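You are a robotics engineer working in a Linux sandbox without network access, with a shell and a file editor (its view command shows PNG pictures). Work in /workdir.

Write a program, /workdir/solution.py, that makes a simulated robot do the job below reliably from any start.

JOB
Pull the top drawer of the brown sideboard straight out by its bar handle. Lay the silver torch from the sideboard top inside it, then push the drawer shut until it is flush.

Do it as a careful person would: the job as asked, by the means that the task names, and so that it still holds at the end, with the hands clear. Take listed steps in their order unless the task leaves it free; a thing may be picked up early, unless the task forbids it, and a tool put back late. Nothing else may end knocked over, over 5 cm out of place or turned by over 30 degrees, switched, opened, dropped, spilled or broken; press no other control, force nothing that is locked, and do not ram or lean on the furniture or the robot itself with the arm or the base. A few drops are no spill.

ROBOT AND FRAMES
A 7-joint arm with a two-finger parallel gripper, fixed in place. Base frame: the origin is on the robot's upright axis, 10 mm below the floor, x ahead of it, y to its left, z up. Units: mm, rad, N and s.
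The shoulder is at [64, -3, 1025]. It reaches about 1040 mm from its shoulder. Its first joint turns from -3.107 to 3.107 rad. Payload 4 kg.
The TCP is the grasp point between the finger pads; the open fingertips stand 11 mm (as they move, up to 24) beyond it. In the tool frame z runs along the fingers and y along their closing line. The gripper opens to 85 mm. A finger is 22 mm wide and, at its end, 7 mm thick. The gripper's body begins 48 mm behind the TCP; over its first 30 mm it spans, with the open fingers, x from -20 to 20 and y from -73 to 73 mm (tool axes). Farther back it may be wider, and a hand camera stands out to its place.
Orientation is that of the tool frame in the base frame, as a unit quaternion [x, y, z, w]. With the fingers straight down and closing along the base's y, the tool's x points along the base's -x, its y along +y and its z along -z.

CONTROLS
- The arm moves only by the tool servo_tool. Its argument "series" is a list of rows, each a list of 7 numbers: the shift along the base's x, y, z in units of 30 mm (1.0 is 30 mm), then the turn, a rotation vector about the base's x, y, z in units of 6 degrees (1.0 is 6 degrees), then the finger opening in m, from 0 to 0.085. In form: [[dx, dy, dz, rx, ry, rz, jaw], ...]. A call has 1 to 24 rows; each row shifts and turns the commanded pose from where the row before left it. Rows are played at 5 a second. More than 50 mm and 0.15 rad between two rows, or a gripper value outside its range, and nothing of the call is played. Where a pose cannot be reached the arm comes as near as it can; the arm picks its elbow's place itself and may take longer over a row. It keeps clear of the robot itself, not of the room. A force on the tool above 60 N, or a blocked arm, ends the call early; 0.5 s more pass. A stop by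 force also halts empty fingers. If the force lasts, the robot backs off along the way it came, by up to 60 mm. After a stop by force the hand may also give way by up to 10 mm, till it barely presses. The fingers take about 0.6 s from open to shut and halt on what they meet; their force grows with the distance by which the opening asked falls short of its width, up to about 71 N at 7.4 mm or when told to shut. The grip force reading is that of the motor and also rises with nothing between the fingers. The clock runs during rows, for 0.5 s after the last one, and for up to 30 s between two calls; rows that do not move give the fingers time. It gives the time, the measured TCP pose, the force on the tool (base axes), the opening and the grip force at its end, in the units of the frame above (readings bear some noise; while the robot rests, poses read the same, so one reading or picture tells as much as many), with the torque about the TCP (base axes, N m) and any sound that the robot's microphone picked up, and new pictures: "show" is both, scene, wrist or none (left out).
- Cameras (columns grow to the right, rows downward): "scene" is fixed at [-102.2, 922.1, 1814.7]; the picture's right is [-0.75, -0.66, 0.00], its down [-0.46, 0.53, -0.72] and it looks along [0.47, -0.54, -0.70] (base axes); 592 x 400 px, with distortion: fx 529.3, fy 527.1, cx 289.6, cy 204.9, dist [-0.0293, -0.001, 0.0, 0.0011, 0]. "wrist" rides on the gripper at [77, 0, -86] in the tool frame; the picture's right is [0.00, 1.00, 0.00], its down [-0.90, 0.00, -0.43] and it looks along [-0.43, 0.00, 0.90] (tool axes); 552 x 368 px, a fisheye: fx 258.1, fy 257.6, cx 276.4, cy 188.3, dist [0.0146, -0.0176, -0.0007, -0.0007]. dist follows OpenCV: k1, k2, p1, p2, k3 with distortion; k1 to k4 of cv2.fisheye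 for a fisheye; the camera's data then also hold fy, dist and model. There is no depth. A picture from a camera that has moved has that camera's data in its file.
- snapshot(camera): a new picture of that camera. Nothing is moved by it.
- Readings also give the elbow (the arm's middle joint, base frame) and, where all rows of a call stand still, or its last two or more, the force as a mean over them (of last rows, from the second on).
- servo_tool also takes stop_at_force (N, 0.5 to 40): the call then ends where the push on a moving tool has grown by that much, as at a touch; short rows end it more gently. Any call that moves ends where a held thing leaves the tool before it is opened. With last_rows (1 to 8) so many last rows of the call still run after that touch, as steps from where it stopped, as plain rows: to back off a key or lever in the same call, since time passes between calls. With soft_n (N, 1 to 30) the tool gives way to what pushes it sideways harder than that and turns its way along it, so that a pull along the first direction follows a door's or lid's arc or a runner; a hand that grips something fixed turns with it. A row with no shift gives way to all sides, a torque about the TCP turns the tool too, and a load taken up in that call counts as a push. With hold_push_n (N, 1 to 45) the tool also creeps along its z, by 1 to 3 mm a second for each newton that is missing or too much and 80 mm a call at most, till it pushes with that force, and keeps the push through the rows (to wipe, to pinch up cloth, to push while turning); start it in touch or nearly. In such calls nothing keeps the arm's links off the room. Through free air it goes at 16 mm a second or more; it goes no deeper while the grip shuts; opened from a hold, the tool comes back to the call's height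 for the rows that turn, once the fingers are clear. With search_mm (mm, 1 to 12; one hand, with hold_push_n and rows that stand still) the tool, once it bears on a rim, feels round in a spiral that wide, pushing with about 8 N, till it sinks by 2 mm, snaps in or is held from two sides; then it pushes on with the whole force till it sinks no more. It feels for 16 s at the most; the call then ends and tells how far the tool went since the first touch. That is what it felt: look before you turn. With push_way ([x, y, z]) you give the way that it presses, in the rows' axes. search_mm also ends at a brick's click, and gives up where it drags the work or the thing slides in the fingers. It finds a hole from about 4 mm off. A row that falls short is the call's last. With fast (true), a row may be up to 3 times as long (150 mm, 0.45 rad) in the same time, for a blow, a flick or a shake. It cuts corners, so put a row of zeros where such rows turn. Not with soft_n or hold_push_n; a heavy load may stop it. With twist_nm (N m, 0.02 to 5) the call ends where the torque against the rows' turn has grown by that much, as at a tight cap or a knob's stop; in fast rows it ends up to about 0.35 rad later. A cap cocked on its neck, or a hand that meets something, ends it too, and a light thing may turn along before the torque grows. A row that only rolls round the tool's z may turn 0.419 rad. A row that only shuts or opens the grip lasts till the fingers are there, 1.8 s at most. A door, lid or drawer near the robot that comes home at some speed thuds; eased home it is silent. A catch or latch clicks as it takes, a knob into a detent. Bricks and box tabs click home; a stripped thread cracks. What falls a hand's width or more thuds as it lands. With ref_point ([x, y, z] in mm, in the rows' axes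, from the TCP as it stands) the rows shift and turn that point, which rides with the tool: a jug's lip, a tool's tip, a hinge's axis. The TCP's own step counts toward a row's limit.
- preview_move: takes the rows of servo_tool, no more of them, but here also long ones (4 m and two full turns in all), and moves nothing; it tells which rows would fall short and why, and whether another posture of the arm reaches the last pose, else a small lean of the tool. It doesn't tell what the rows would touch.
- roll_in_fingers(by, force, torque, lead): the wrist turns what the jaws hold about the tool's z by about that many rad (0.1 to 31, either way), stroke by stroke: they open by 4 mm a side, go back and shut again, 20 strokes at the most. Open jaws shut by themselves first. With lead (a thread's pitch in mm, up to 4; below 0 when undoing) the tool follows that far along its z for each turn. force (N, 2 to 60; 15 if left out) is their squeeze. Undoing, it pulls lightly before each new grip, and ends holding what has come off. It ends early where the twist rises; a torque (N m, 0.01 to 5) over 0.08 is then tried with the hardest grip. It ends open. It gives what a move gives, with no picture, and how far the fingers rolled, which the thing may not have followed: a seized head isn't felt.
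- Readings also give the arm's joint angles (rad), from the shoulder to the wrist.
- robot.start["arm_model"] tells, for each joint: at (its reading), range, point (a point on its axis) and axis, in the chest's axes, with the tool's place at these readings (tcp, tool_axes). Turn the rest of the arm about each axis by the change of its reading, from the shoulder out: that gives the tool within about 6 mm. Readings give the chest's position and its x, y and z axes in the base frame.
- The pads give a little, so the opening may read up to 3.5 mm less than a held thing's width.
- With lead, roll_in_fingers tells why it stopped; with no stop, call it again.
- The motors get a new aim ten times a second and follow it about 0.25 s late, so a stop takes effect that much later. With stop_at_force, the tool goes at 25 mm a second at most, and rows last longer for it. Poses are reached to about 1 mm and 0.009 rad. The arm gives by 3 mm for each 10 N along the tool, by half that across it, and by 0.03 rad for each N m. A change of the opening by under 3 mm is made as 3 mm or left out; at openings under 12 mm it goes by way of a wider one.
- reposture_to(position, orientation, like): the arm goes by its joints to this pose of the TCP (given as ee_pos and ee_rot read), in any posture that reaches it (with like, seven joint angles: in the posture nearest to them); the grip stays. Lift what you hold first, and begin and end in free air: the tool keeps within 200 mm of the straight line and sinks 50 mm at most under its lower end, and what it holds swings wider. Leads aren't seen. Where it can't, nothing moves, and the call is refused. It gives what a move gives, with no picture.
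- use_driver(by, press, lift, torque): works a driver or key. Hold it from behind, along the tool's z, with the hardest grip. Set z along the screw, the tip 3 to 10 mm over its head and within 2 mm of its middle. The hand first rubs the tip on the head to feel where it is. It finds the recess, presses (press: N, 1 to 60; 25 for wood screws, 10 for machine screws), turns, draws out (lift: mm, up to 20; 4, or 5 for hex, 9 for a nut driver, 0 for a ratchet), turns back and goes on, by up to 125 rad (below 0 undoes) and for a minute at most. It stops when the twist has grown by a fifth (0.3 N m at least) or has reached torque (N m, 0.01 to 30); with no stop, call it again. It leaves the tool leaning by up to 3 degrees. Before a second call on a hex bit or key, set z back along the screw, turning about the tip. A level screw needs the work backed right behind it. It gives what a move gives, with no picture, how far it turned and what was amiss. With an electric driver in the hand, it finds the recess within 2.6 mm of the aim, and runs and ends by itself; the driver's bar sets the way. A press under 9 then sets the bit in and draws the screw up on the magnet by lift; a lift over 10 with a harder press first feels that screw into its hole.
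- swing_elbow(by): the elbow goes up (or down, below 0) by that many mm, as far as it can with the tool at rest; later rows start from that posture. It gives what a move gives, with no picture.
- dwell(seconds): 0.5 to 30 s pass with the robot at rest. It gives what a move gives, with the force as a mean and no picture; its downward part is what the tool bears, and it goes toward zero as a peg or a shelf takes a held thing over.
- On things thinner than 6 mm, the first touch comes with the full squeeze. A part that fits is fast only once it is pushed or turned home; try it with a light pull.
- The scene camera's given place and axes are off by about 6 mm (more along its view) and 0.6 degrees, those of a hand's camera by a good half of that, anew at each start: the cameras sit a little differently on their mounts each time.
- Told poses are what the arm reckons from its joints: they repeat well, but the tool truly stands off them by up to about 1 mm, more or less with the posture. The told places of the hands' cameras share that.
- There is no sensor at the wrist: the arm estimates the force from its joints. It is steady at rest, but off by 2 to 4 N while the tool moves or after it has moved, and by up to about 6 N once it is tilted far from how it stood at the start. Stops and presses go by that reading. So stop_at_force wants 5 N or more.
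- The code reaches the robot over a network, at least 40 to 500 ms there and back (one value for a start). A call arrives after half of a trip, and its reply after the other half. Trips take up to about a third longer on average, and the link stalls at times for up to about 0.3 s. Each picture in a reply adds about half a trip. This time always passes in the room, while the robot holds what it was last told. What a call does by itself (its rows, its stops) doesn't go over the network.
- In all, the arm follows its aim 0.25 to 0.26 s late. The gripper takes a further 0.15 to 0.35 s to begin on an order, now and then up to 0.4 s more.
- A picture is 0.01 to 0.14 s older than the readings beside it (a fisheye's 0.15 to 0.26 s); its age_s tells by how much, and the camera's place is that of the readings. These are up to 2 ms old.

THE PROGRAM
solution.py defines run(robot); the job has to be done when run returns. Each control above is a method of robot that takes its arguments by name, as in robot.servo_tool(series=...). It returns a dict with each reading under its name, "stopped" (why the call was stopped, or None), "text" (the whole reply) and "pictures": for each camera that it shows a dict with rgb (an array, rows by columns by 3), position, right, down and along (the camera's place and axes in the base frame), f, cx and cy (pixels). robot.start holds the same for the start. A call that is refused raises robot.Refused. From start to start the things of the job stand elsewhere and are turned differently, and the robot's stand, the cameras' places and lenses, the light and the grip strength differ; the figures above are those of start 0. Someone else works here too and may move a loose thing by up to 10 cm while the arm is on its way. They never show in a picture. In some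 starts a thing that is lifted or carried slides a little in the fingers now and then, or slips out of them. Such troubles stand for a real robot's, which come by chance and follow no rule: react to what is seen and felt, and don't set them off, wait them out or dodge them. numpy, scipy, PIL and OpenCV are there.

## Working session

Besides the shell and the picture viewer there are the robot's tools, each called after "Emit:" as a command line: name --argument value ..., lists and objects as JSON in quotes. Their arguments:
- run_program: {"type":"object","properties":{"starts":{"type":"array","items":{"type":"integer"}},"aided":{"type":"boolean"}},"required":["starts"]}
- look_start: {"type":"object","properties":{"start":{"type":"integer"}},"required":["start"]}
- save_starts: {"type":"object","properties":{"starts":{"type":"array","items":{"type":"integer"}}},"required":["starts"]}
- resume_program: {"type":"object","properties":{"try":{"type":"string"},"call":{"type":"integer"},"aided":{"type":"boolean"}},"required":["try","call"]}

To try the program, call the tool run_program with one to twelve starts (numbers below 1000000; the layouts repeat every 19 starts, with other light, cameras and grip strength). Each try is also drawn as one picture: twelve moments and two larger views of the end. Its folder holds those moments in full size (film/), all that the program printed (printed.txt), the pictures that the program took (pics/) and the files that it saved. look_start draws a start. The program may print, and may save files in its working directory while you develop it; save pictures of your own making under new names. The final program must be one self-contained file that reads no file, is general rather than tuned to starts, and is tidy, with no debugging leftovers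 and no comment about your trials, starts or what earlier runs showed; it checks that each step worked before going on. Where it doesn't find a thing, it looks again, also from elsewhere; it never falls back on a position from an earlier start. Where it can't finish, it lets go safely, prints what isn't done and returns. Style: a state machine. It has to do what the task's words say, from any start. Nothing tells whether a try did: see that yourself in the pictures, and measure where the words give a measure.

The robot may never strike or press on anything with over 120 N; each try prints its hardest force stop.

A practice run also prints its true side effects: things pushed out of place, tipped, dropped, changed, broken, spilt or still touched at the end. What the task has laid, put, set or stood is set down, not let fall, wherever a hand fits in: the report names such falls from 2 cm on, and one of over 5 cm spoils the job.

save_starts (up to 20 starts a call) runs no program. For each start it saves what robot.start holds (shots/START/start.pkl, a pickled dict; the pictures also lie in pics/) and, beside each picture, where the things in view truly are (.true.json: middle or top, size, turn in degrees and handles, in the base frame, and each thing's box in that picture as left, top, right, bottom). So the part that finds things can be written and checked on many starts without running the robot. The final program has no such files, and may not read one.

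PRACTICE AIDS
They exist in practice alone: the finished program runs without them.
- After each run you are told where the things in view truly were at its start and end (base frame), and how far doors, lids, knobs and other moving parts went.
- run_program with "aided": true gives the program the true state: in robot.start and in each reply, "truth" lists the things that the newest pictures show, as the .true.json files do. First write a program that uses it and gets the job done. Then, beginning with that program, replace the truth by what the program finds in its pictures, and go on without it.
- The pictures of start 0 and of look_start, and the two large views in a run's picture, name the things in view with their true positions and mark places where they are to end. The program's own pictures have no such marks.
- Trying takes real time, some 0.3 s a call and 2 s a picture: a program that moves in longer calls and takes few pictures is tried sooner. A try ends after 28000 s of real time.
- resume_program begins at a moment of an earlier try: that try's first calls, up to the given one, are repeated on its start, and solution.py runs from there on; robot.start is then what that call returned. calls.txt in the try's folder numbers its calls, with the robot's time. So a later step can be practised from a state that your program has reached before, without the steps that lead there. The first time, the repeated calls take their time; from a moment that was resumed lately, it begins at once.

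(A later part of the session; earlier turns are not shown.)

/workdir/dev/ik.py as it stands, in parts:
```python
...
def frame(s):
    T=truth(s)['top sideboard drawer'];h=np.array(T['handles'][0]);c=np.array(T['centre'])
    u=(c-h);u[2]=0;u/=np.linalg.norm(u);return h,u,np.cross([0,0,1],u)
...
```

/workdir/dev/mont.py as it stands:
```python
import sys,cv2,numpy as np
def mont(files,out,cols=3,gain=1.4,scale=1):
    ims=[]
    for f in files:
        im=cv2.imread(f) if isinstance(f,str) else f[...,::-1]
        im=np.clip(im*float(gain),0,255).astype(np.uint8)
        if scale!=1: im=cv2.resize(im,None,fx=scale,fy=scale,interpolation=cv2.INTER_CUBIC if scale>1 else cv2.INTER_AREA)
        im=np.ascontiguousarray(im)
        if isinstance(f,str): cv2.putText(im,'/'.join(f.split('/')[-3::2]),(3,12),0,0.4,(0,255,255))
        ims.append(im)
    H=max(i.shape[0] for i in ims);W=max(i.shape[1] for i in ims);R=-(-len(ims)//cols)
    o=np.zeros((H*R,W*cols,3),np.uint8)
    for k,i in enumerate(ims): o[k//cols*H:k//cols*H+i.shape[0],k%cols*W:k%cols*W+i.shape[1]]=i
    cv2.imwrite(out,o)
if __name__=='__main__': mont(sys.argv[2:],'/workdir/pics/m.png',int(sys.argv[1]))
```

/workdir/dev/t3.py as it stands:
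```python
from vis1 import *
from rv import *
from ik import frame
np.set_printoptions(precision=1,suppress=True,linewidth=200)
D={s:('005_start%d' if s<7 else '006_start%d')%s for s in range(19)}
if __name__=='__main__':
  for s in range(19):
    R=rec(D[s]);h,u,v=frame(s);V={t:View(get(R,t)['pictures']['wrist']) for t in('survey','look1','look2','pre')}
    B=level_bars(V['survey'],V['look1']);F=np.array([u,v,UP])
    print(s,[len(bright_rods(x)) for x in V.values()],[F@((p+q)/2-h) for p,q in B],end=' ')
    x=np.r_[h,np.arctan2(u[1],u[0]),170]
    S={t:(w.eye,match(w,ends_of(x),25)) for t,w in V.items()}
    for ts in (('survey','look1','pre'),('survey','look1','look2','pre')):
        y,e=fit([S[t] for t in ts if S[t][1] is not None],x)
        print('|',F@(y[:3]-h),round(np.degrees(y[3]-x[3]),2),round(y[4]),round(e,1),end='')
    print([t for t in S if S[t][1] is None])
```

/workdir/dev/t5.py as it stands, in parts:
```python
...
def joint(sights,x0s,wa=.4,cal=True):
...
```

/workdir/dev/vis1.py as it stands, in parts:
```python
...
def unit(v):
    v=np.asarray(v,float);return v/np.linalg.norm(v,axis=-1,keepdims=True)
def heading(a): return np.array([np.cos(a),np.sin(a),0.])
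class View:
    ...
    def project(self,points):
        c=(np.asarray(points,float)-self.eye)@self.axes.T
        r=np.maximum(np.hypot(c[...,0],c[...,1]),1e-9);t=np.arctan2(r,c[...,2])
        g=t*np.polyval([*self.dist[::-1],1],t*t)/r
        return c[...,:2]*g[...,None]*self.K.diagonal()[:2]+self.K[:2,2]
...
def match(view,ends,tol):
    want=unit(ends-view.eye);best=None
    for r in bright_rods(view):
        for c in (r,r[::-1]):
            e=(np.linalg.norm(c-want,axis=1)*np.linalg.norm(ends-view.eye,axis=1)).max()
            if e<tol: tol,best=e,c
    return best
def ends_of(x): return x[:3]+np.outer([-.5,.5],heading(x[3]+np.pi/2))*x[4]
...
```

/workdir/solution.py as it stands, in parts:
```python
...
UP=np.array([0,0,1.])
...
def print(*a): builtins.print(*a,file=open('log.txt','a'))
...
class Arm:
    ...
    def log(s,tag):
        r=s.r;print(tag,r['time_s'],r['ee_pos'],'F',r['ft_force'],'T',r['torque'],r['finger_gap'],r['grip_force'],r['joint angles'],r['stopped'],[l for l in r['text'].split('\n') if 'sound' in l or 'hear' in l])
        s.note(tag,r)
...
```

View /workdir/pics/m.png

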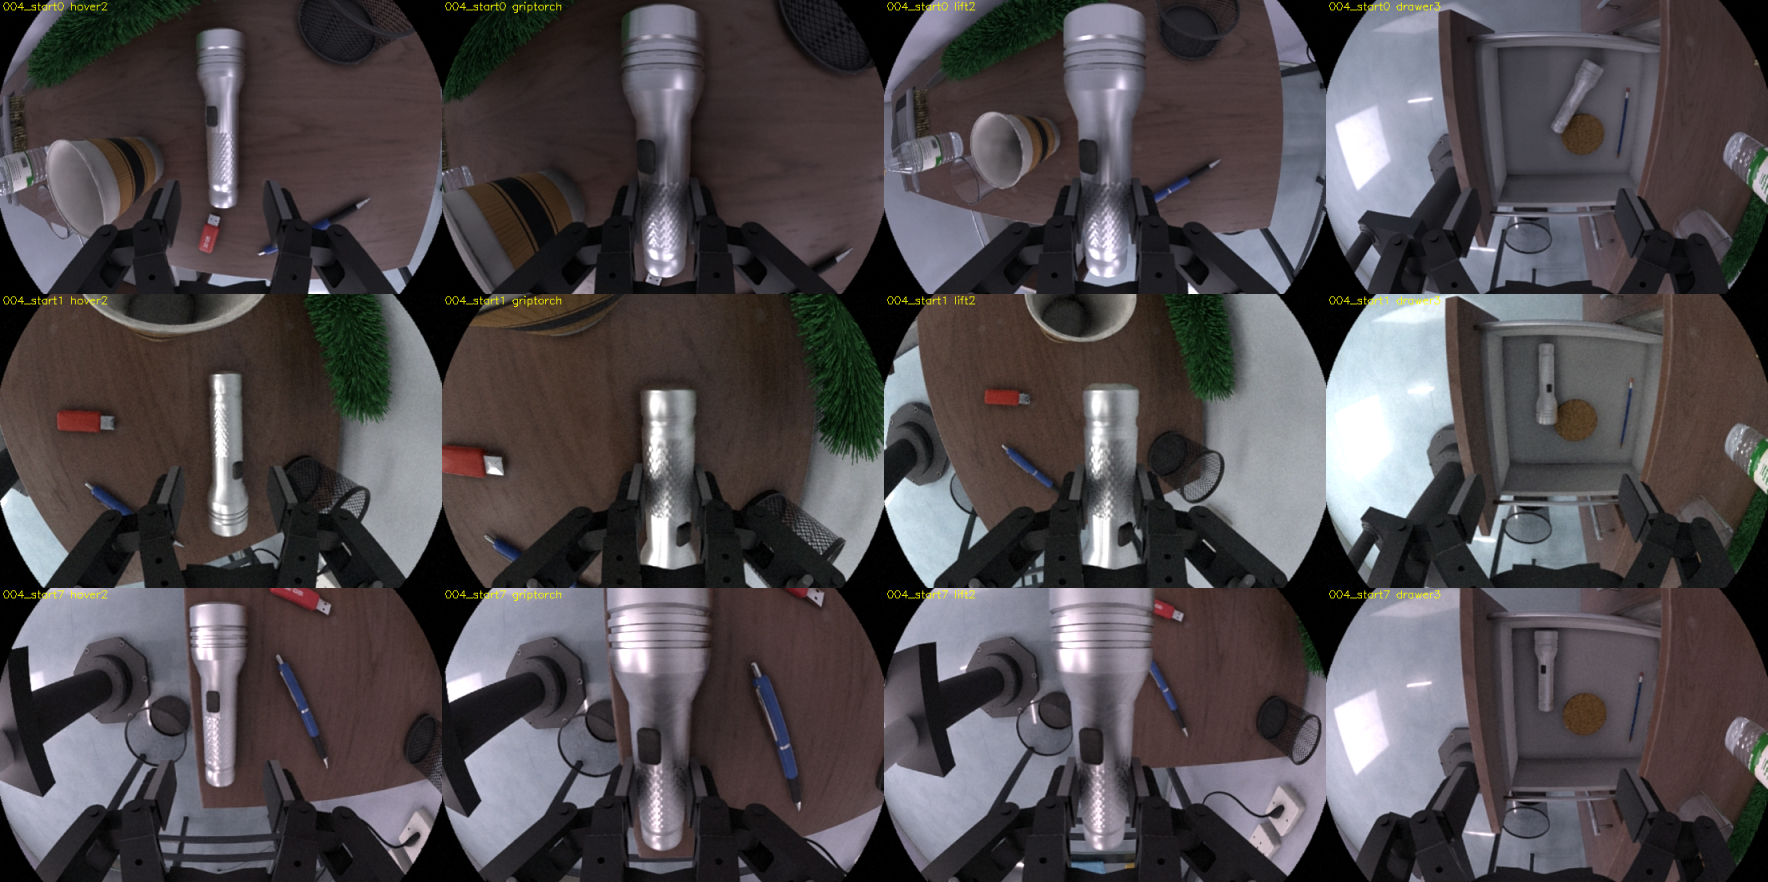

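```bash
cd /workdir/dev && cat > t6.py <<'E'
from t5 import *
from mont import mont
def calib(s,R):
    h,u,v=frame(s);V={t:View(get(R,t)['pictures']['wrist']) for t in 'start,survey,look1,look2,pre'.split(',') if get(R,t)}
    xs=[np.r_[h-236*k*UP,np.arctan2(u[1],u[0]),172] for k in(0,1)]
    S=[(k,w,m) for k,x in enumerate(xs) for w in V.values() if (m:=match(w,ends_of(x),22)) is not None]
    return joint(S,xs)[0]
def cv(p,y):
    w=View(p);Q=Rot.from_rotvec(y[3:6]).as_matrix();w.eye=w.eye+y[:3]@w.axes;w.axes=Q.T@w.axes;return w
if __name__=='__main__':
  ims=[]
  for d,s,tag in (('004_start0',0,'hover2'),('004_start1',1,'hover2'),('004_start7',7,'hover2'),('005_start3',3,'top4'),('005_start5',5,'top3'),('006_start13',13,'top4')):
    R=rec(d);y=calib(s,R);r=get(R,tag);w=cv(r['pictures']['wrist'],y);t=r['truth']['torch']
    c=np.array(t['centre']);g=np.array(t['handles'][0]);a=heading(np.radians(t['yaw']));a*=np.sign(a@(c-g))
    a=unit(a+UP*0.047);n=unit(np.cross(a,w.eye-g))
    S,T=np.meshgrid(np.arange(-80,130,.25),np.arange(-32,32,.25))
    px=w.project(g+S[...,None]*a+T[...,None]*n).astype(np.float32)
    im=cv2.remap(w.rgb,px,None,cv2.INTER_CUBIC)
    for k in range(0,im.shape[1],40): im[:12,k]=(255,255,0);im[-12:,k]=(255,255,0)
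    for k in range(8,im.shape[0],20): im[k,:12]=(255,255,0)
    im[:,320]=(255,0,0);im[128,:]=(255,0,0)
    ims.append(im)
  mont(ims,'/workdir/pics/m.png',2)
E
python3 t6.py
```

```text
(no output)
```

View /workdir/pics/m.png

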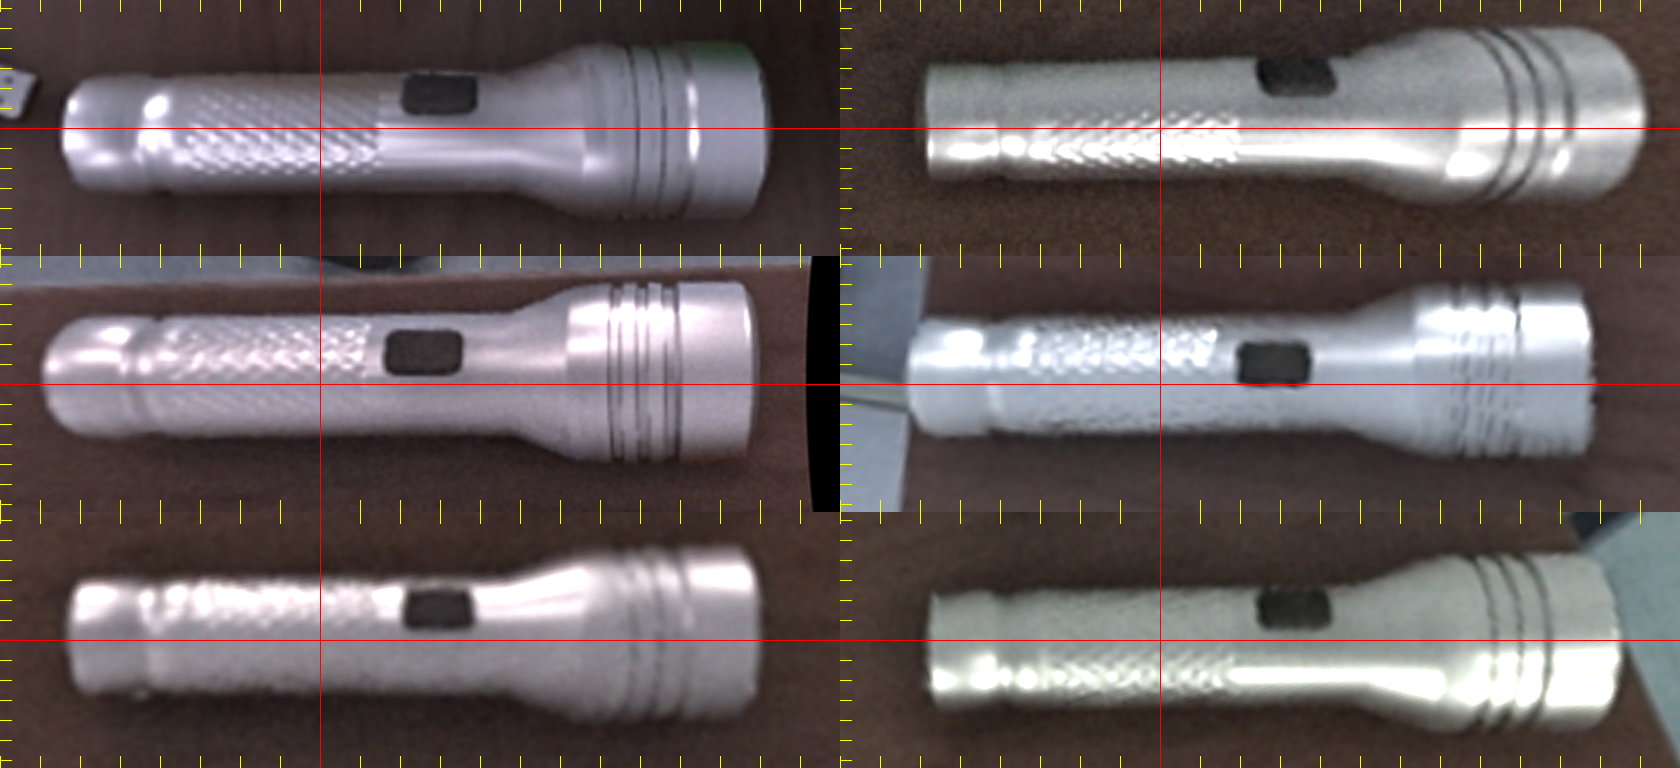

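```bash
cd /workdir/dev && cp ../solution.py gather.py && cat > p1.py <<'E'
"""Open the sideboard's top drawer, lay the torch in it and push the drawer shut.

Everything is found with the hand camera.  Once the drawer's bar is found, the work is done in the
sideboard's frame: origin at the middle of the shut top drawer's bar, x into the sideboard, y to
the left, z up.  Lengths are in mm.
"""
from itertools import combinations, product

import cv2
import numpy as np
from scipy.optimize import least_squares
from scipy.spatial import cKDTree
from scipy.spatial.transform import Rotation

X, Y, Z = np.eye(3)

# The sideboard, measured from the top drawer's bar.
BAR_LENGTH, BAR_SPACING = 167.0, 236.0
TOP_Z, TOP_X, TOP_Y = 140.0, (20.0, 420.0), (-585.0, 585.0)
FLOOR_Z, FLOOR_X, FLOOR_Y = -85.0, (68.0, 388.0), (-152.0, 152.0)
WALL_Z, PANEL_Z, PANEL_X = 60.0, 120.0, 58.0

# The torch, measured from the middle of its knurled barrel towards its head.
TORCH_STATIONS, TORCH_RADII = (-60.0, 45.0, 68.0, 107.0), (14.8, 14.8, 22.0, 22.0)
REST_HEIGHT, REST_PITCH = 17.6, 0.047

# The robot.
CAMERA = np.array([77.0, 0.0, -86.0])
FINGER_ROW = 228


# ---------------------------------------------------------------- geometry

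def unit(v):
    return v / np.linalg.norm(v, axis=-1, keepdims=True)


def heading(yaw, pitch=0.0):
    yaw, pitch = np.broadcast_arrays(yaw, pitch)
    return np.stack([np.cos(yaw) * np.cos(pitch), np.sin(yaw) * np.cos(pitch), np.sin(pitch)], -1)


def turn(axis, angle):
    return Rotation.from_rotvec(axis * angle).as_matrix()


def hand_axes(lean, side):
    """Tool axes with the fingers leaning `lean` degrees from down towards x, the camera to `side`."""
    z = heading(0.0, np.radians(lean - 90))
    x = unit(side - z * (side @ z))
    return np.c_[x, np.cross(z, x), z]


def grid(xs, ys, z, step):
    x, y = np.meshgrid(np.arange(*xs, step), np.arange(*ys, step), indexing="ij")
    return np.stack([x, y, np.full_like(x, z)], -1)


class Frame:
    """A frame given by its origin and axes (columns) in the base frame."""

    def __init__(self, origin=np.zeros(3), axes=np.eye(3)):
        self.origin, self.axes = np.array(origin, float), axes

    def from_base(self, point):
        return (np.asarray(point, float) - self.origin) @ self.axes

    def to_base(self, point):
        return point @ self.axes.T + self.origin


class View:
    """A picture of the hand's fisheye camera, corrected for how it sits on its mount."""

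    def __init__(self, picture, mount=np.zeros(6), frame=Frame()):
        axes = np.array([picture["right"], picture["down"], picture["along"]], float)
        self.eye = frame.from_base(picture["position"] + mount[:3] @ axes)
        self.axes = Rotation.from_rotvec(-mount[3:]).as_matrix() @ axes @ frame.axes
        self.focal = np.array([picture["f"], picture["fy"]], float)
        self.centre = np.array([picture["cx"], picture["cy"]], float)
        self.dist = np.array(picture["dist"], float)
        self.rgb = cv2.GaussianBlur(np.asarray(picture["rgb"], np.float32), (0, 0), 0.8) + 4
        self.light = np.log(self.rgb[..., 1:].mean(-1))

    def project(self, points):
        local = (points - self.eye) @ self.axes.T
        radius = np.maximum(np.hypot(local[..., 0], local[..., 1]), 1e-9)
        angle = np.arctan2(radius, local[..., 2])
        scale = angle * np.polyval([*self.dist[::-1], 1], angle ** 2) / radius
        return local[..., :2] * scale[..., None] * self.focal + self.centre

    def rays(self, pixels):
        plane = ((pixels - self.centre) / self.focal).reshape(-1, 1, 2)
        flat = cv2.fisheye.undistortPoints(plane, np.eye(3), self.dist).reshape(-1, 2)
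        return unit(np.c_[flat, np.ones(len(flat))] @ self.axes)

    def sample(self, image, points):
        """The image's values at a 2-d array of points, and which of these points are in sight."""
        pixels = self.project(points).astype(np.float32)
        column, row = pixels[..., 0] - self.centre[0], pixels[..., 1]
        seen = (row > 1) & (np.hypot(column, row - self.centre[1]) < 262)
        seen &= row < np.where(np.abs(column) < 50, FINGER_ROW + 55, FINGER_ROW)
        return cv2.remap(image, pixels, None, cv2.INTER_LINEAR, borderMode=cv2.BORDER_REPLICATE), seen


# ---------------------------------------------------------------- the torch

def torch_radius(station):
    return np.interp(station, TORCH_STATIONS, TORCH_RADII)


def outline_score(view, poses, reach, contrast):
    """How much brighter than its surroundings the torch's outline is (-1 to 1) at each pose.

    A pose is the barrel's middle, then the yaw and the pitch of the way to the head.
    """
    middle, axis = poses[:, None, :3], heading(poses[:, 3], poses[:, 4])[:, None]
    side = np.cross(axis, middle - view.eye)
    distance = np.linalg.norm(side, axis=-1, keepdims=True)
    side = side / distance
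    facing = np.cross(axis, side)
    stations = np.linspace(TORCH_STATIONS[0] + 4, TORCH_STATIONS[-1] - 4, 24)[:, None]
    width = torch_radius(stations)
    width = width * np.sqrt(1 + (width / distance) ** 2)
    arc = np.linspace(-0.9, 0.9, 6)[:, None]
    edges = [(middle + stations * axis + sign * width * side, sign * side) for sign in (-1, 1)]
    for end, sign in ((0, -1), (-1, 1)):
        centre = middle + TORCH_STATIONS[end] * axis
        bulge = sign * np.sign(np.sum((centre - view.eye) * axis, -1, keepdims=True)) * facing
        edges.append((centre + TORCH_RADII[end] * (np.sin(arc) * side + np.cos(arc) * bulge), sign * axis))
    inner, _ = view.sample(view.light, np.concatenate([p - reach * n for p, n in edges], 1))
    outer, seen = view.sample(view.light, np.concatenate([p + reach * n for p, n in edges], 1))
    return (np.tanh((inner - outer) / contrast) * seen).sum(1) / np.maximum(seen.sum(1), 0.45 * seen.shape[1])


def fit_torch(views, pose, spread, contrast=0.25):
    """The pose near `pose` whose outline suits the views best, and its score."""
    random = np.random.default_rng(0)
    prior, spread = np.array(pose, float), np.array(spread, float)
    pose, covariance = prior, np.diag(spread ** 2)
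    for reach in (7, 6, 5, 4, 3, 3, 2.5, 2.5, 2, 2):
        poses = random.multivariate_normal(pose, covariance, 400)
        scores = np.mean([outline_score(view, poses, reach, contrast) for view in views], 0)
        best = poses[np.argsort(0.004 * (((poses - prior) / spread) ** 2).sum(1) - scores)[:40]]
        pose, covariance = best.mean(0), 1.6 * np.cov(best.T) + np.diag((0.03 * spread) ** 2)
    return pose, np.mean([outline_score(view, pose[None], 3, contrast) for view in views])


def find_torch(views, xs, ys, ground, contrast=0.25, cell=3.0):
    """The best pose, and its score, of a torch that lies on a level patch."""
    points = grid((xs[0] - 90, xs[1] + 90), (ys[0] - 90, ys[1] + 90), ground + 20, cell)
    disc = cv2.getStructuringElement(cv2.MORPH_ELLIPSE, (21, 21))
    shine, count = np.zeros((2, *points.shape[:2]), np.float32)
    for view in views:
        light, seen = view.sample(view.light, points)
        shine += np.tanh(cv2.morphologyEx(light, cv2.MORPH_TOPHAT, disc) / (1.5 * contrast)) * seen
        count += seen
    shine /= np.maximum(count, 1)
    offsets = grid((-40 * cell, 41 * cell), (-40 * cell, 41 * cell), 0.0, cell)
    yaws, matches = np.radians(np.arange(0, 360, 7.5)), []
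    for yaw in yaws:
        along, across = offsets @ heading(yaw), np.abs(offsets @ heading(yaw + np.pi / 2))
        outside = np.max([across - torch_radius(along), TORCH_STATIONS[0] - along, along - TORCH_STATIONS[-1]], 0)
        body, rim = outside < 0, (outside > 3) & (outside < 13)
        matches.append(cv2.filter2D(shine, -1, (body / body.sum() - rim / rim.sum()).astype(np.float32)))
    match, way = np.max(matches, 0), np.argmax(matches, 0)
    match[(points[..., :2] < (xs[0], ys[0])).any(-1) | (points[..., :2] > (xs[1], ys[1])).any(-1)] = -1
    found = []
    for _ in range(3):
        peak = np.unravel_index(match.argmax(), match.shape)
        match[np.linalg.norm(points - points[peak], axis=-1) < 40] = -1
        pose = np.r_[points[peak][:2], ground + REST_HEIGHT, yaws[way[peak]], REST_PITCH]
        good = sorted(views, key=lambda view: -outline_score(view, pose[None], 7, contrast)[0])[:2]
        found.append(fit_torch(good, pose, (5, 5, 2, 0.06, 0.01), contrast))
    return max(found, key=lambda result: result[1])


# ---------------------------------------------------------------- what stands around

def bare_mask(view, patch):
    """Which pixels have the colour that prevails on the patch."""
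    logs = np.log(cv2.GaussianBlur(view.rgb, (0, 0), 1.0))
    colour = np.dstack([logs[..., 0] - logs[..., 1], logs[..., 2] - logs[..., 1], logs.mean(-1)])
    values, seen = view.sample(colour, patch)
    change = colour - np.median(values[seen], 0)
    return ((change > (-0.10, -0.14, -0.8)) & (change < (0.12, 0.14, 0.45))).all(-1).astype(np.float32)


def clutter(views, xs, ys, ground, cell=4.0):
    """Places and heights of the things on a level patch: the space through which no view sees it bare."""
    patch = grid(xs, ys, ground, cell)
    masks = [bare_mask(view, patch) for view in views]
    standing = np.any([view.sample(mask, patch)[1] for view, mask in zip(views, masks)], 0)
    heights = np.zeros(standing.shape)
    for level in np.arange(4.0, 240.0, 10.0):
        for view, mask in zip(views, masks):
            bare, seen = view.sample(mask, patch + level * Z)
            standing &= ~(seen & (bare > 0.7))
        standing = cv2.morphologyEx(standing.astype(np.uint8), cv2.MORPH_OPEN, np.ones((2, 2))) > 0
        heights[standing] = level + 8
    return patch[heights > 0], heights[heights > 0]
E
cat > t7.py <<'E'
import p1,time,sys,pickle,os
from t6 import calib,D,rec,get,frame,np,cv2,UP,mont
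def setup(s,d=None):
    R=rec(d or D[s]);y=calib(s,R);F=p1.Frame(y[9:12],p1.turn(p1.Z,y[6]));return R,y[:6],F
def true_pose(r,F):
    t=r['truth']['torch'];c=np.array(t['centre']);g=np.array(t['handles'][0]);a=p1.heading(np.radians(t['yaw']));a*=np.sign(a@(c-g));a=a@F.axes
    return np.r_[F.from_base(g),np.arctan2(a[1],a[0]),.047]
def perr(p,q):
    a=p1.heading(q[3]);d=p[:3]-q[:3];return np.array([d@a,d@np.cross(UP,a),d[2],np.degrees((p[3]-q[3]+np.pi)%(2*np.pi)-np.pi),np.degrees(p[4]-q[4])])
if __name__=='__main__':
  ims=[]
  for s in range(19):
    R,m,F=setup(s);V={t:p1.View(get(R,t)['pictures']['wrist'],m,F) for t in('top1','top2','top3','top4','drawer1','drawer2')}
    t0=time.time();p,sc=p1.find_torch([V['top1'],V['top2']],p1.TOP_X,(-600,300),p1.TOP_Z);t1=time.time()-t0
    q=true_pose(get(R,'top4'),F)
    p2,sc2=p1.fit_torch([V['top4']],p,(5,5,2,.06,.01))
    e,se=p1.find_torch([V['drawer1'],V['drawer2']],(-215,60),(-140,140),p1.FLOOR_Z,.1)
    e,s3=p1.find_torch([V['top1'],V['drawer2']],p1.TOP_X,(-200,300),p1.TOP_Z)
    t0=time.time();P,H=p1.clutter([V['top1'],V['top2'],V['drawer2']],(30,410),(-575,200),p1.TOP_Z);t2=time.time()-t0
    print(s,perr(p,q),round(sc,2),perr(p2,q),round(sc2,2),'empty drawer',round(se,2),'else',round(s3,2),round(t1,1),round(t2,1))
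    im=np.zeros((450,800,3),np.uint8);G=p1.grid((0,450),(-600,200),140.,1.);im=np.clip(V['top2'].sample(V['top2'].rgb,G)[0],0,255).astype(np.uint8)
    for a,h in zip(P,H): cv2.circle(im,(int(a[1]+600),int(a[0])),2,[int(c) for c in cv2.applyColorMap(np.uint8([[h]]),cv2.COLORMAP_JET)[0,0,::-1]],-1)
    ims.append(im[::-1,::-1])
  mont(ims,'/workdir/pics/m.png',4,gain=1.2,scale=.55)
E
python3 t7.py
```

```text
0 [ 3.3 -0.6  0.8  0.7 -0.1] 0.93 [ 2.6 -2.3 -1.1  0.2 -0.3] 0.99 empty drawer 0.55 else 0.32 0.4 0.1
1 [ 2.5  3.6 -2.3  0.8 -0.2] 0.92 [ 2.9  4.2 -3.9  0.4 -0.3] 0.96 empty drawer 0.67 else 0.33 0.4 0.1
2 [ 1.  -0.  -0.1  0.6 -0.2] 0.95 [ 1.  -0.5 -1.8  0.3 -0.3] 0.99 empty drawer 0.43 else 0.3 0.4 0.1
3 [ 0.9  2.1 -0.9  1.3  0.7] 0.93 [ 0.4  2.2 -4.2  0.5  0.8] 0.98 empty drawer 0.42 else 0.31 0.4 0.1
4 [ 2.   0.2 -1.4  0.7 -0.2] 0.9 [ 2.2 -0.2 -3.9  0.8 -0.4] 0.96 empty drawer 0.57 else 0.24 0.4 0.1
5 [-1.5  0.7  0.1  0.  -0. ] 0.99 [-2.1  1.1 -2.1 -0.   0.1] 1.0 empty drawer 0.45 else 0.25 0.4 0.1
6 [-2.6 -4.3  2.  -0.5 -0.3] 0.88 [-3.9 -4.4 -1.1 -0.8 -0.6] 0.99 empty drawer 0.4 else 0.27 0.4 0.1
7 [1.  1.  0.3 0.5 0.2] 0.99 [ 0.9  0.3 -1.1  0.9  0.2] 1.0 empty drawer 0.58 else 0.27 0.4 0.1
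8 [ 0.3  1.4 -0.8  0.6 -0.3] 0.75 [ 0.6 -0.4 -3.5  0.5 -0.5] 0.99 empty drawer 0.56 else 0.24 0.4 0.1
9 [ 0.1 -1.4  1.3  0.3 -0.4] 0.92 [ 0.  -1.9 -0.3 -0.1 -0.6] 1.0 empty drawer 0.64 else 0.33 0.4 0.1
10 [-2.3 -3.8 -0.1  1.4  0.2] 0.81 [ 1.  -2.6 -2.8  0.1  0.2] 0.97 empty drawer 0.68 else 0.25 0.4 0.1
11 [-0.7  3.   0.3  0.7 -0.4] 0.92 [-1.   3.8 -1.3  0.4 -0.6] 0.97 empty drawer 0.62 else 0.24 0.4 0.1
12 [ 0.9 -1.  -0.3 -0.3  0.1] 0.97 [ 1.6 -0.6 -2.5  0.   0. ] 0.95 empty drawer 0.4 else 0.24 0.4 0.1
13 [ 2.3 -0.2 -0.8  1.6 -0.5] 0.82 [ 1.8 -0.3 -4.1  0.7 -0.8] 0.92 empty drawer 0.62 else 0.34 0.4 0.1
14 [ 0.6  0.5 -0.6  1.5  0.1] 0.75 [ 2.7 -0.5 -2.9  1.7 -0. ] 0.83 empty drawer 0.64 else 0.25 0.4 0.1
15 [-1.2  0.   0.6  1.1 -0.1] 0.95 [-0.8 -1.3 -2.   0.9 -0.3] 0.99 empty drawer 0.46 else 0.25 0.4 0.1
16 [ 8.5 -1.8  2.   0.9  0.3] 0.95 [ 0.3 -3.1 -1.9  0.4 -0.1] 0.99 empty drawer 0.65 else 0.26 0.4 0.1
17 [-1.7 -0.9  0.7  0.5 -0.1] 0.95 [-0.7 -1.5 -2.1  0.5 -0.4] 0.99 empty drawer 0.48 else 0.32 0.4 0.1
18 [-1.9 -0.5  1.6  0.3 -0.2] 0.95 [-1.1 -1.1 -1.3 -0.1 -0.5] 0.99 empty drawer 0.6 else 0.26 0.4 0.1
```

View /workdir/pics/m.png

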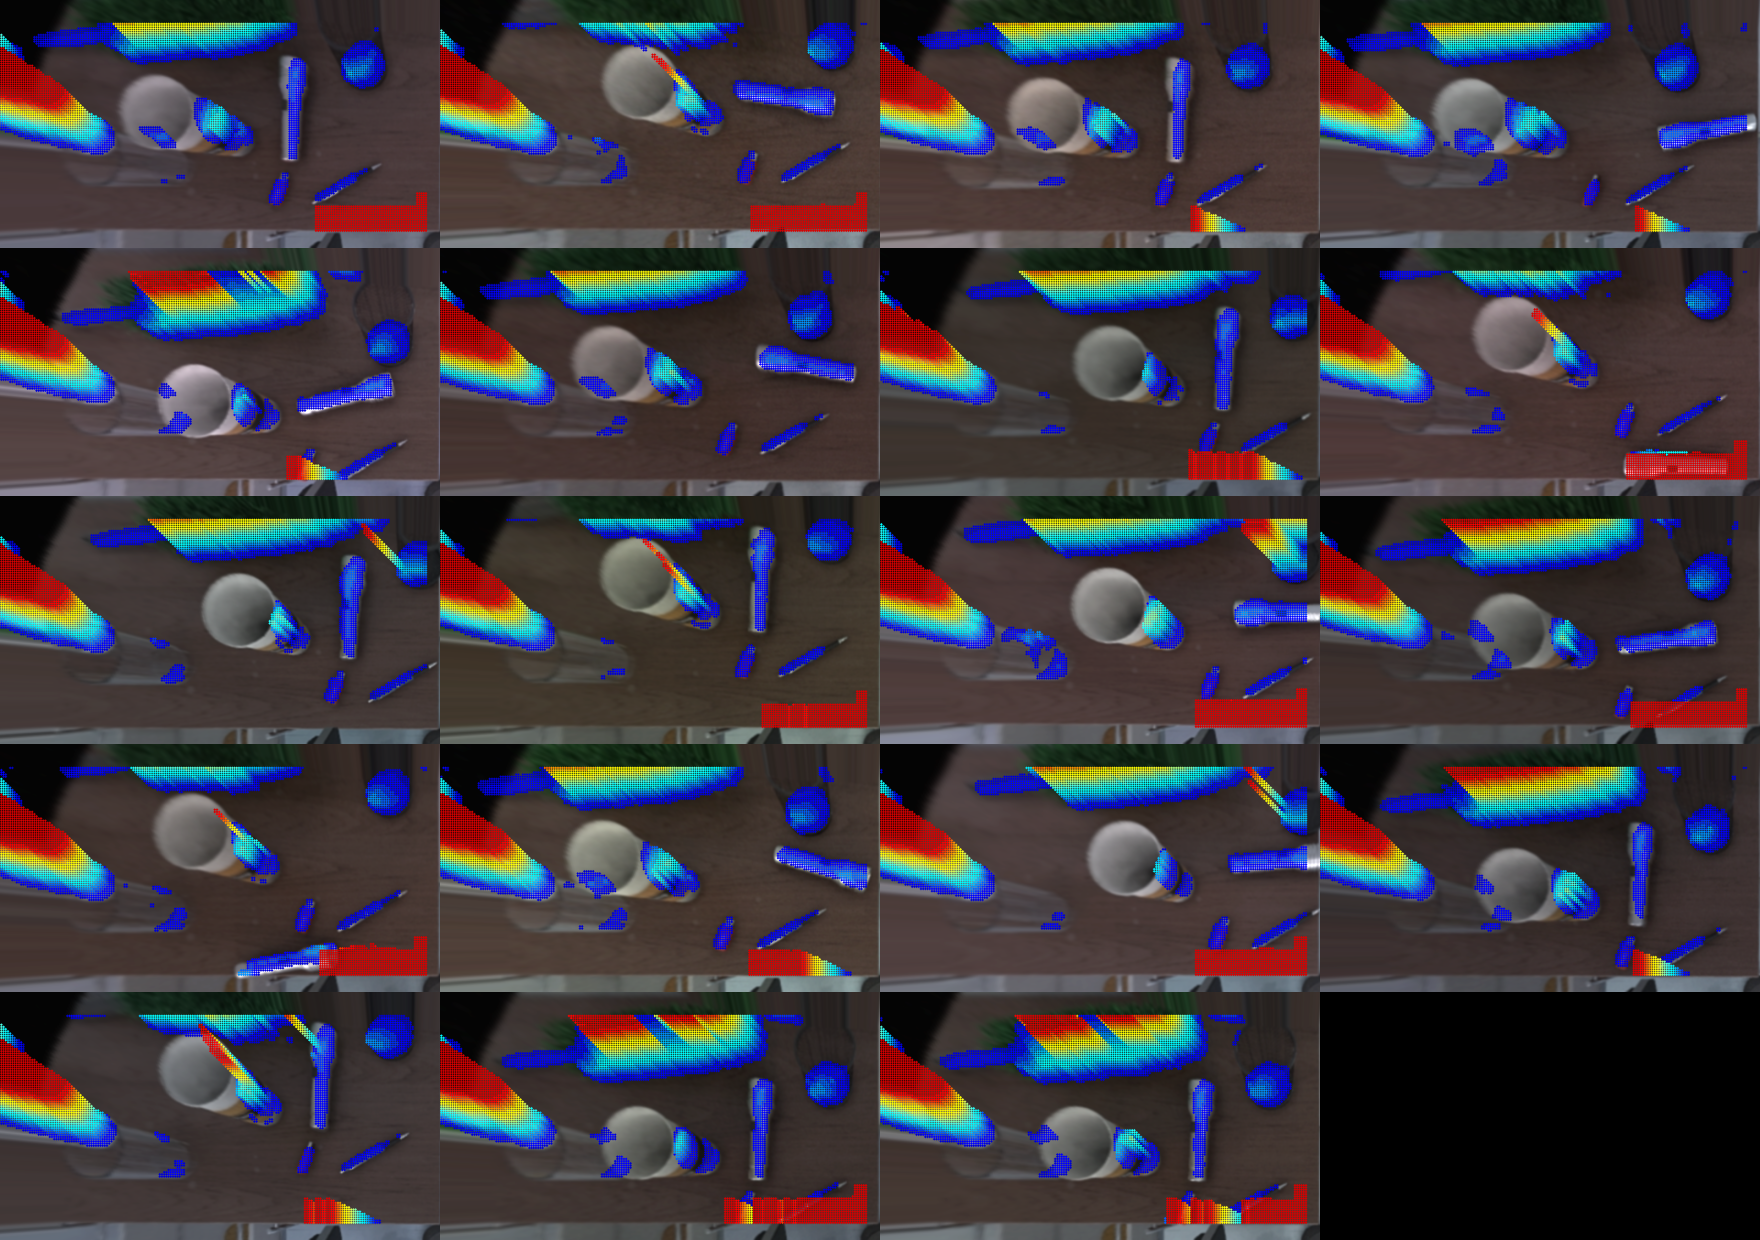

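```bash
cd /workdir/dev && cat > t8.py <<'E'
from t7 import *
def bare_mask(view, patch):
    logs = np.log(cv2.GaussianBlur(view.rgb, (0, 0), 0.8))
    colour = np.dstack([logs[..., 0] - logs[..., 1], logs[..., 2] - logs[..., 1], logs.mean(-1)])
    values, seen = view.sample(colour, patch)
    change = colour - np.median(values[seen], 0)
    edge = cv2.morphologyEx(colour[..., 2], cv2.MORPH_GRADIENT, np.ones((3, 3)))
    e0=np.median(view.sample(edge,patch)[0][seen])
    plain = ((change > (-0.09, -0.14, -0.8)) & (change < (0.12, 0.14, 0.45))).all(-1) & (edge < 0.07+1.5*e0)
    plain = cv2.morphologyEx(plain.astype(np.uint8), cv2.MORPH_OPEN, np.ones((5, 5)))
    _, labels, stats, _ = cv2.connectedComponentsWithStats(plain, connectivity=4)
    big = stats[:, cv2.CC_STAT_AREA] > 0.2*stats[1:, cv2.CC_STAT_AREA].max()
    return (big[labels]&(plain>0)).astype(np.float32),plain,e0
ims=[]
for s in (0,1,6,9,11,14,17,18):
    R,m,F=setup(s)
    for t in('top1','top2'):
        w=p1.View(get(R,t)['pictures']['wrist'],m,F);b,pl,e0=bare_mask(w,p1.grid((30,410),(-575,200),140.,4.));print(s,t,round(float(e0),3))
        im=w.rgb*1.5;im[b>0,1]+=60;im[(b==0)&(pl>0),2]+=90;ims.append(np.clip(im,0,255).astype(np.uint8)[:260])
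mont(ims,'/workdir/pics/m.png',4,gain=1,scale=.85)
E
python3 t8.py
```

```text
0 top1 0.042
0 top2 0.048
1 top1 0.049
1 top2 0.053
6 top1 0.036
6 top2 0.045
9 top1 0.041
9 top2 0.046
11 top1 0.046
11 top2 0.056
14 top1 0.033
14 top2 0.04
17 top1 0.05
17 top2 0.061
18 top1 0.051
18 top2 0.062
```

View /workdir/pics/m.png

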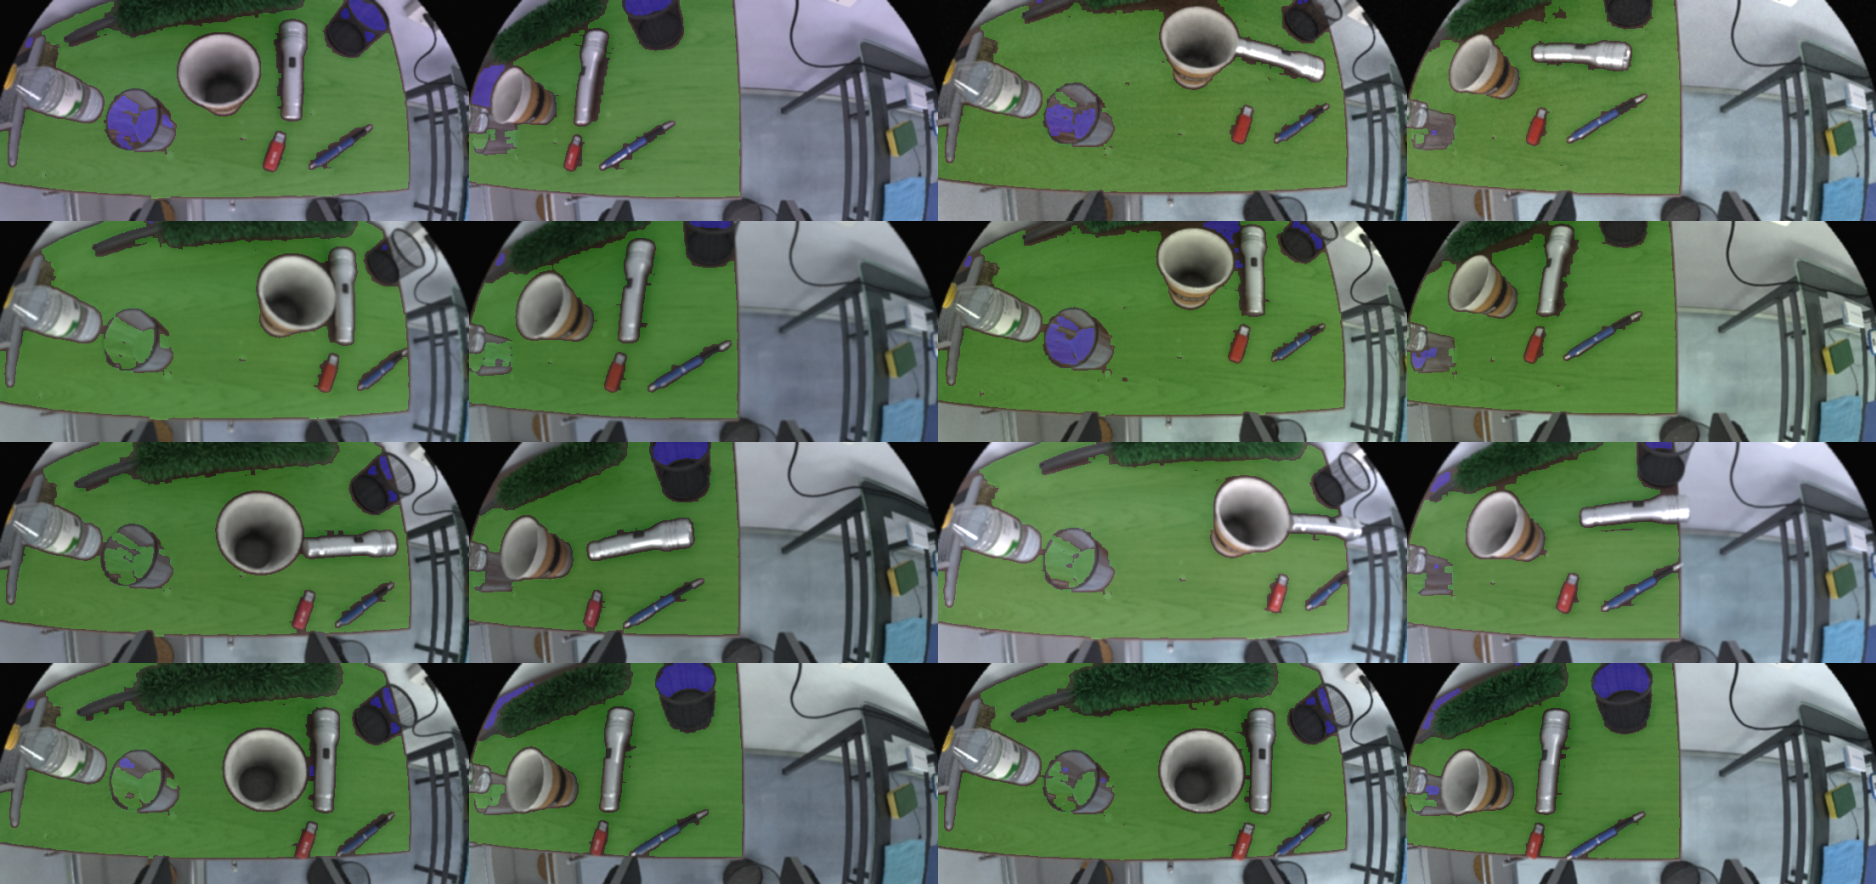

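```bash
cd /workdir/dev && python3 - <<'E'
s=open('p1.py').read()
i=s.index('def bare_mask');j=s.index('def clutter')
s=s[:i]+'''def bare_mask(view, patch):
    """Which pixels belong to the wide, smooth surface whose colour prevails on the patch."""
    logs = np.log(cv2.GaussianBlur(view.rgb, (0, 0), 0.8))
    edges = cv2.morphologyEx(logs.mean(-1), cv2.MORPH_GRADIENT, disc(3))
    looks = np.dstack([logs[..., 0] - logs[..., 1], logs[..., 2] - logs[..., 1], logs.mean(-1), edges])
    values, seen = view.sample(looks, patch)
    usual = np.median(values[seen], 0)
    change = looks - usual
    plain = ((change > (-0.09, -0.14, -0.8, -1)) & (change < (0.12, 0.14, 0.45, 0.05 + usual[3]))).all(-1)
    _, labels = cv2.connectedComponents(cv2.erode(plain.astype(np.uint8), disc(9)))
    shares = np.bincount(view.sample(labels.astype(np.float32), patch)[0][seen].astype(int), minlength=labels.max() + 1)
    wide = (shares > 0.08 * seen.sum())[labels] & (labels > 0)
    return cv2.dilate(wide.astype(np.float32), disc(13))


'''+s[j:]
s=s.replace('''class Frame:''','''def disc(size):
    return cv2.getStructuringElement(cv2.MORPH_ELLIPSE, (size, size))


class Frame:''').replace('''    disc = cv2.getStructuringElement(cv2.MORPH_ELLIPSE, (21, 21))
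''','').replace('cv2.MORPH_TOPHAT, disc)','cv2.MORPH_TOPHAT, disc(21))')
open('p1.py','w').write(s)
E
cat > t9.py <<'E'
from t7 import *
ims=[]
for s in range(19):
    R,m,F=setup(s);V={t:p1.View(get(R,t)['pictures']['wrist'],m,F) for t in('top1','top2','top3','top4','drawer1','drawer2')}
    P,H=p1.clutter([V[k] for k in sys.argv[1].split(',')],(30,410),(-575,200),p1.TOP_Z)
    G=p1.grid((0,450),(-600,200),140.,1.);im=np.clip(V['top2'].sample(V['top2'].rgb,G)[0]*.6,0,255).astype(np.uint8)
    for a,h in zip(P,H): cv2.circle(im,(int(a[1]+600),int(a[0])),2,[int(c) for c in cv2.applyColorMap(np.uint8([[h]]),cv2.COLORMAP_JET)[0,0,::-1]],-1)
    for n in('paper cup','pen pot','tumbler','water bottle'):
        t=R[-1]['truth'].get(n)
        if t: c=F.from_base(t['centre']);cv2.circle(im,(int(c[1]+600),int(c[0])),int(t['size'][0]/2),(255,255,255),2)
    ims.append(im[::-1,::-1])
mont(ims,'/workdir/pics/m.png',4,gain=1.2,scale=.55)
E
python3 t9.py top1,top2,top4
```

```text
(no output)
```

View /workdir/pics/m.png

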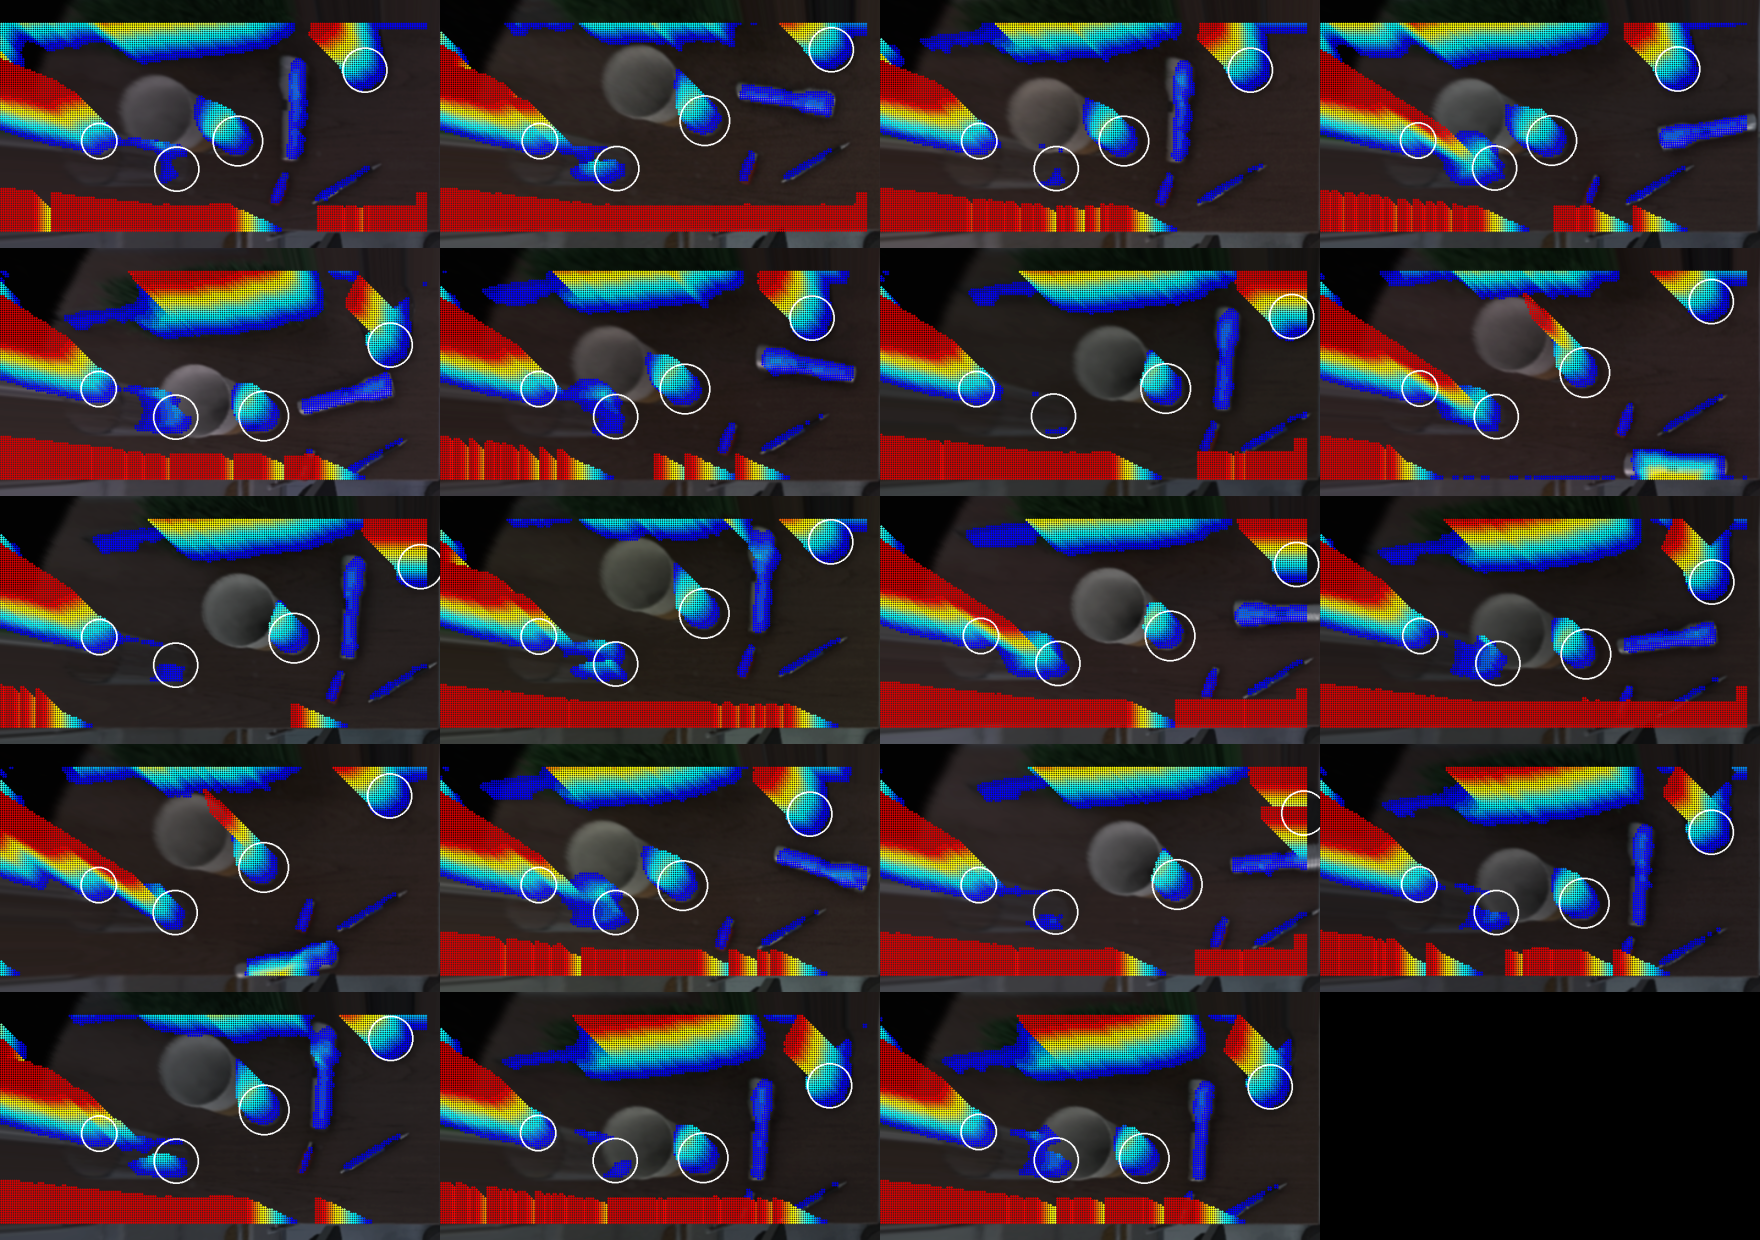

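```bash
cd /workdir/dev && python3 - <<'E'
s=open('p1.py').read()
i=s.index('def clutter')
s=s[:i]+'''def clutter(views, xs, ys, ground, cell=4.0):
    """Places and heights of the things on a level patch: the space through which no view sees it bare."""
    patch = grid(xs, ys, ground, cell)
    masks = [bare_mask(view, patch) for view in views]
    standing, heights = np.ones(patch.shape[:2], bool), np.zeros(patch.shape[:2])
    for level in np.arange(4.0, 240.0, 10.0):
        bare, seen = np.array([view.sample(mask, patch + level * Z) for view, mask in zip(views, masks)]).swapaxes(0, 1)
        standing &= seen.any(0) & ((bare * seen).max(0) < 0.7)
        heights[standing] = level + 8
    return patch[heights > 0], heights[heights > 0]
'''
open('p1.py','w').write(s)
E
python3 t9.py top1,top2,top4
```

```text
(no output)
```

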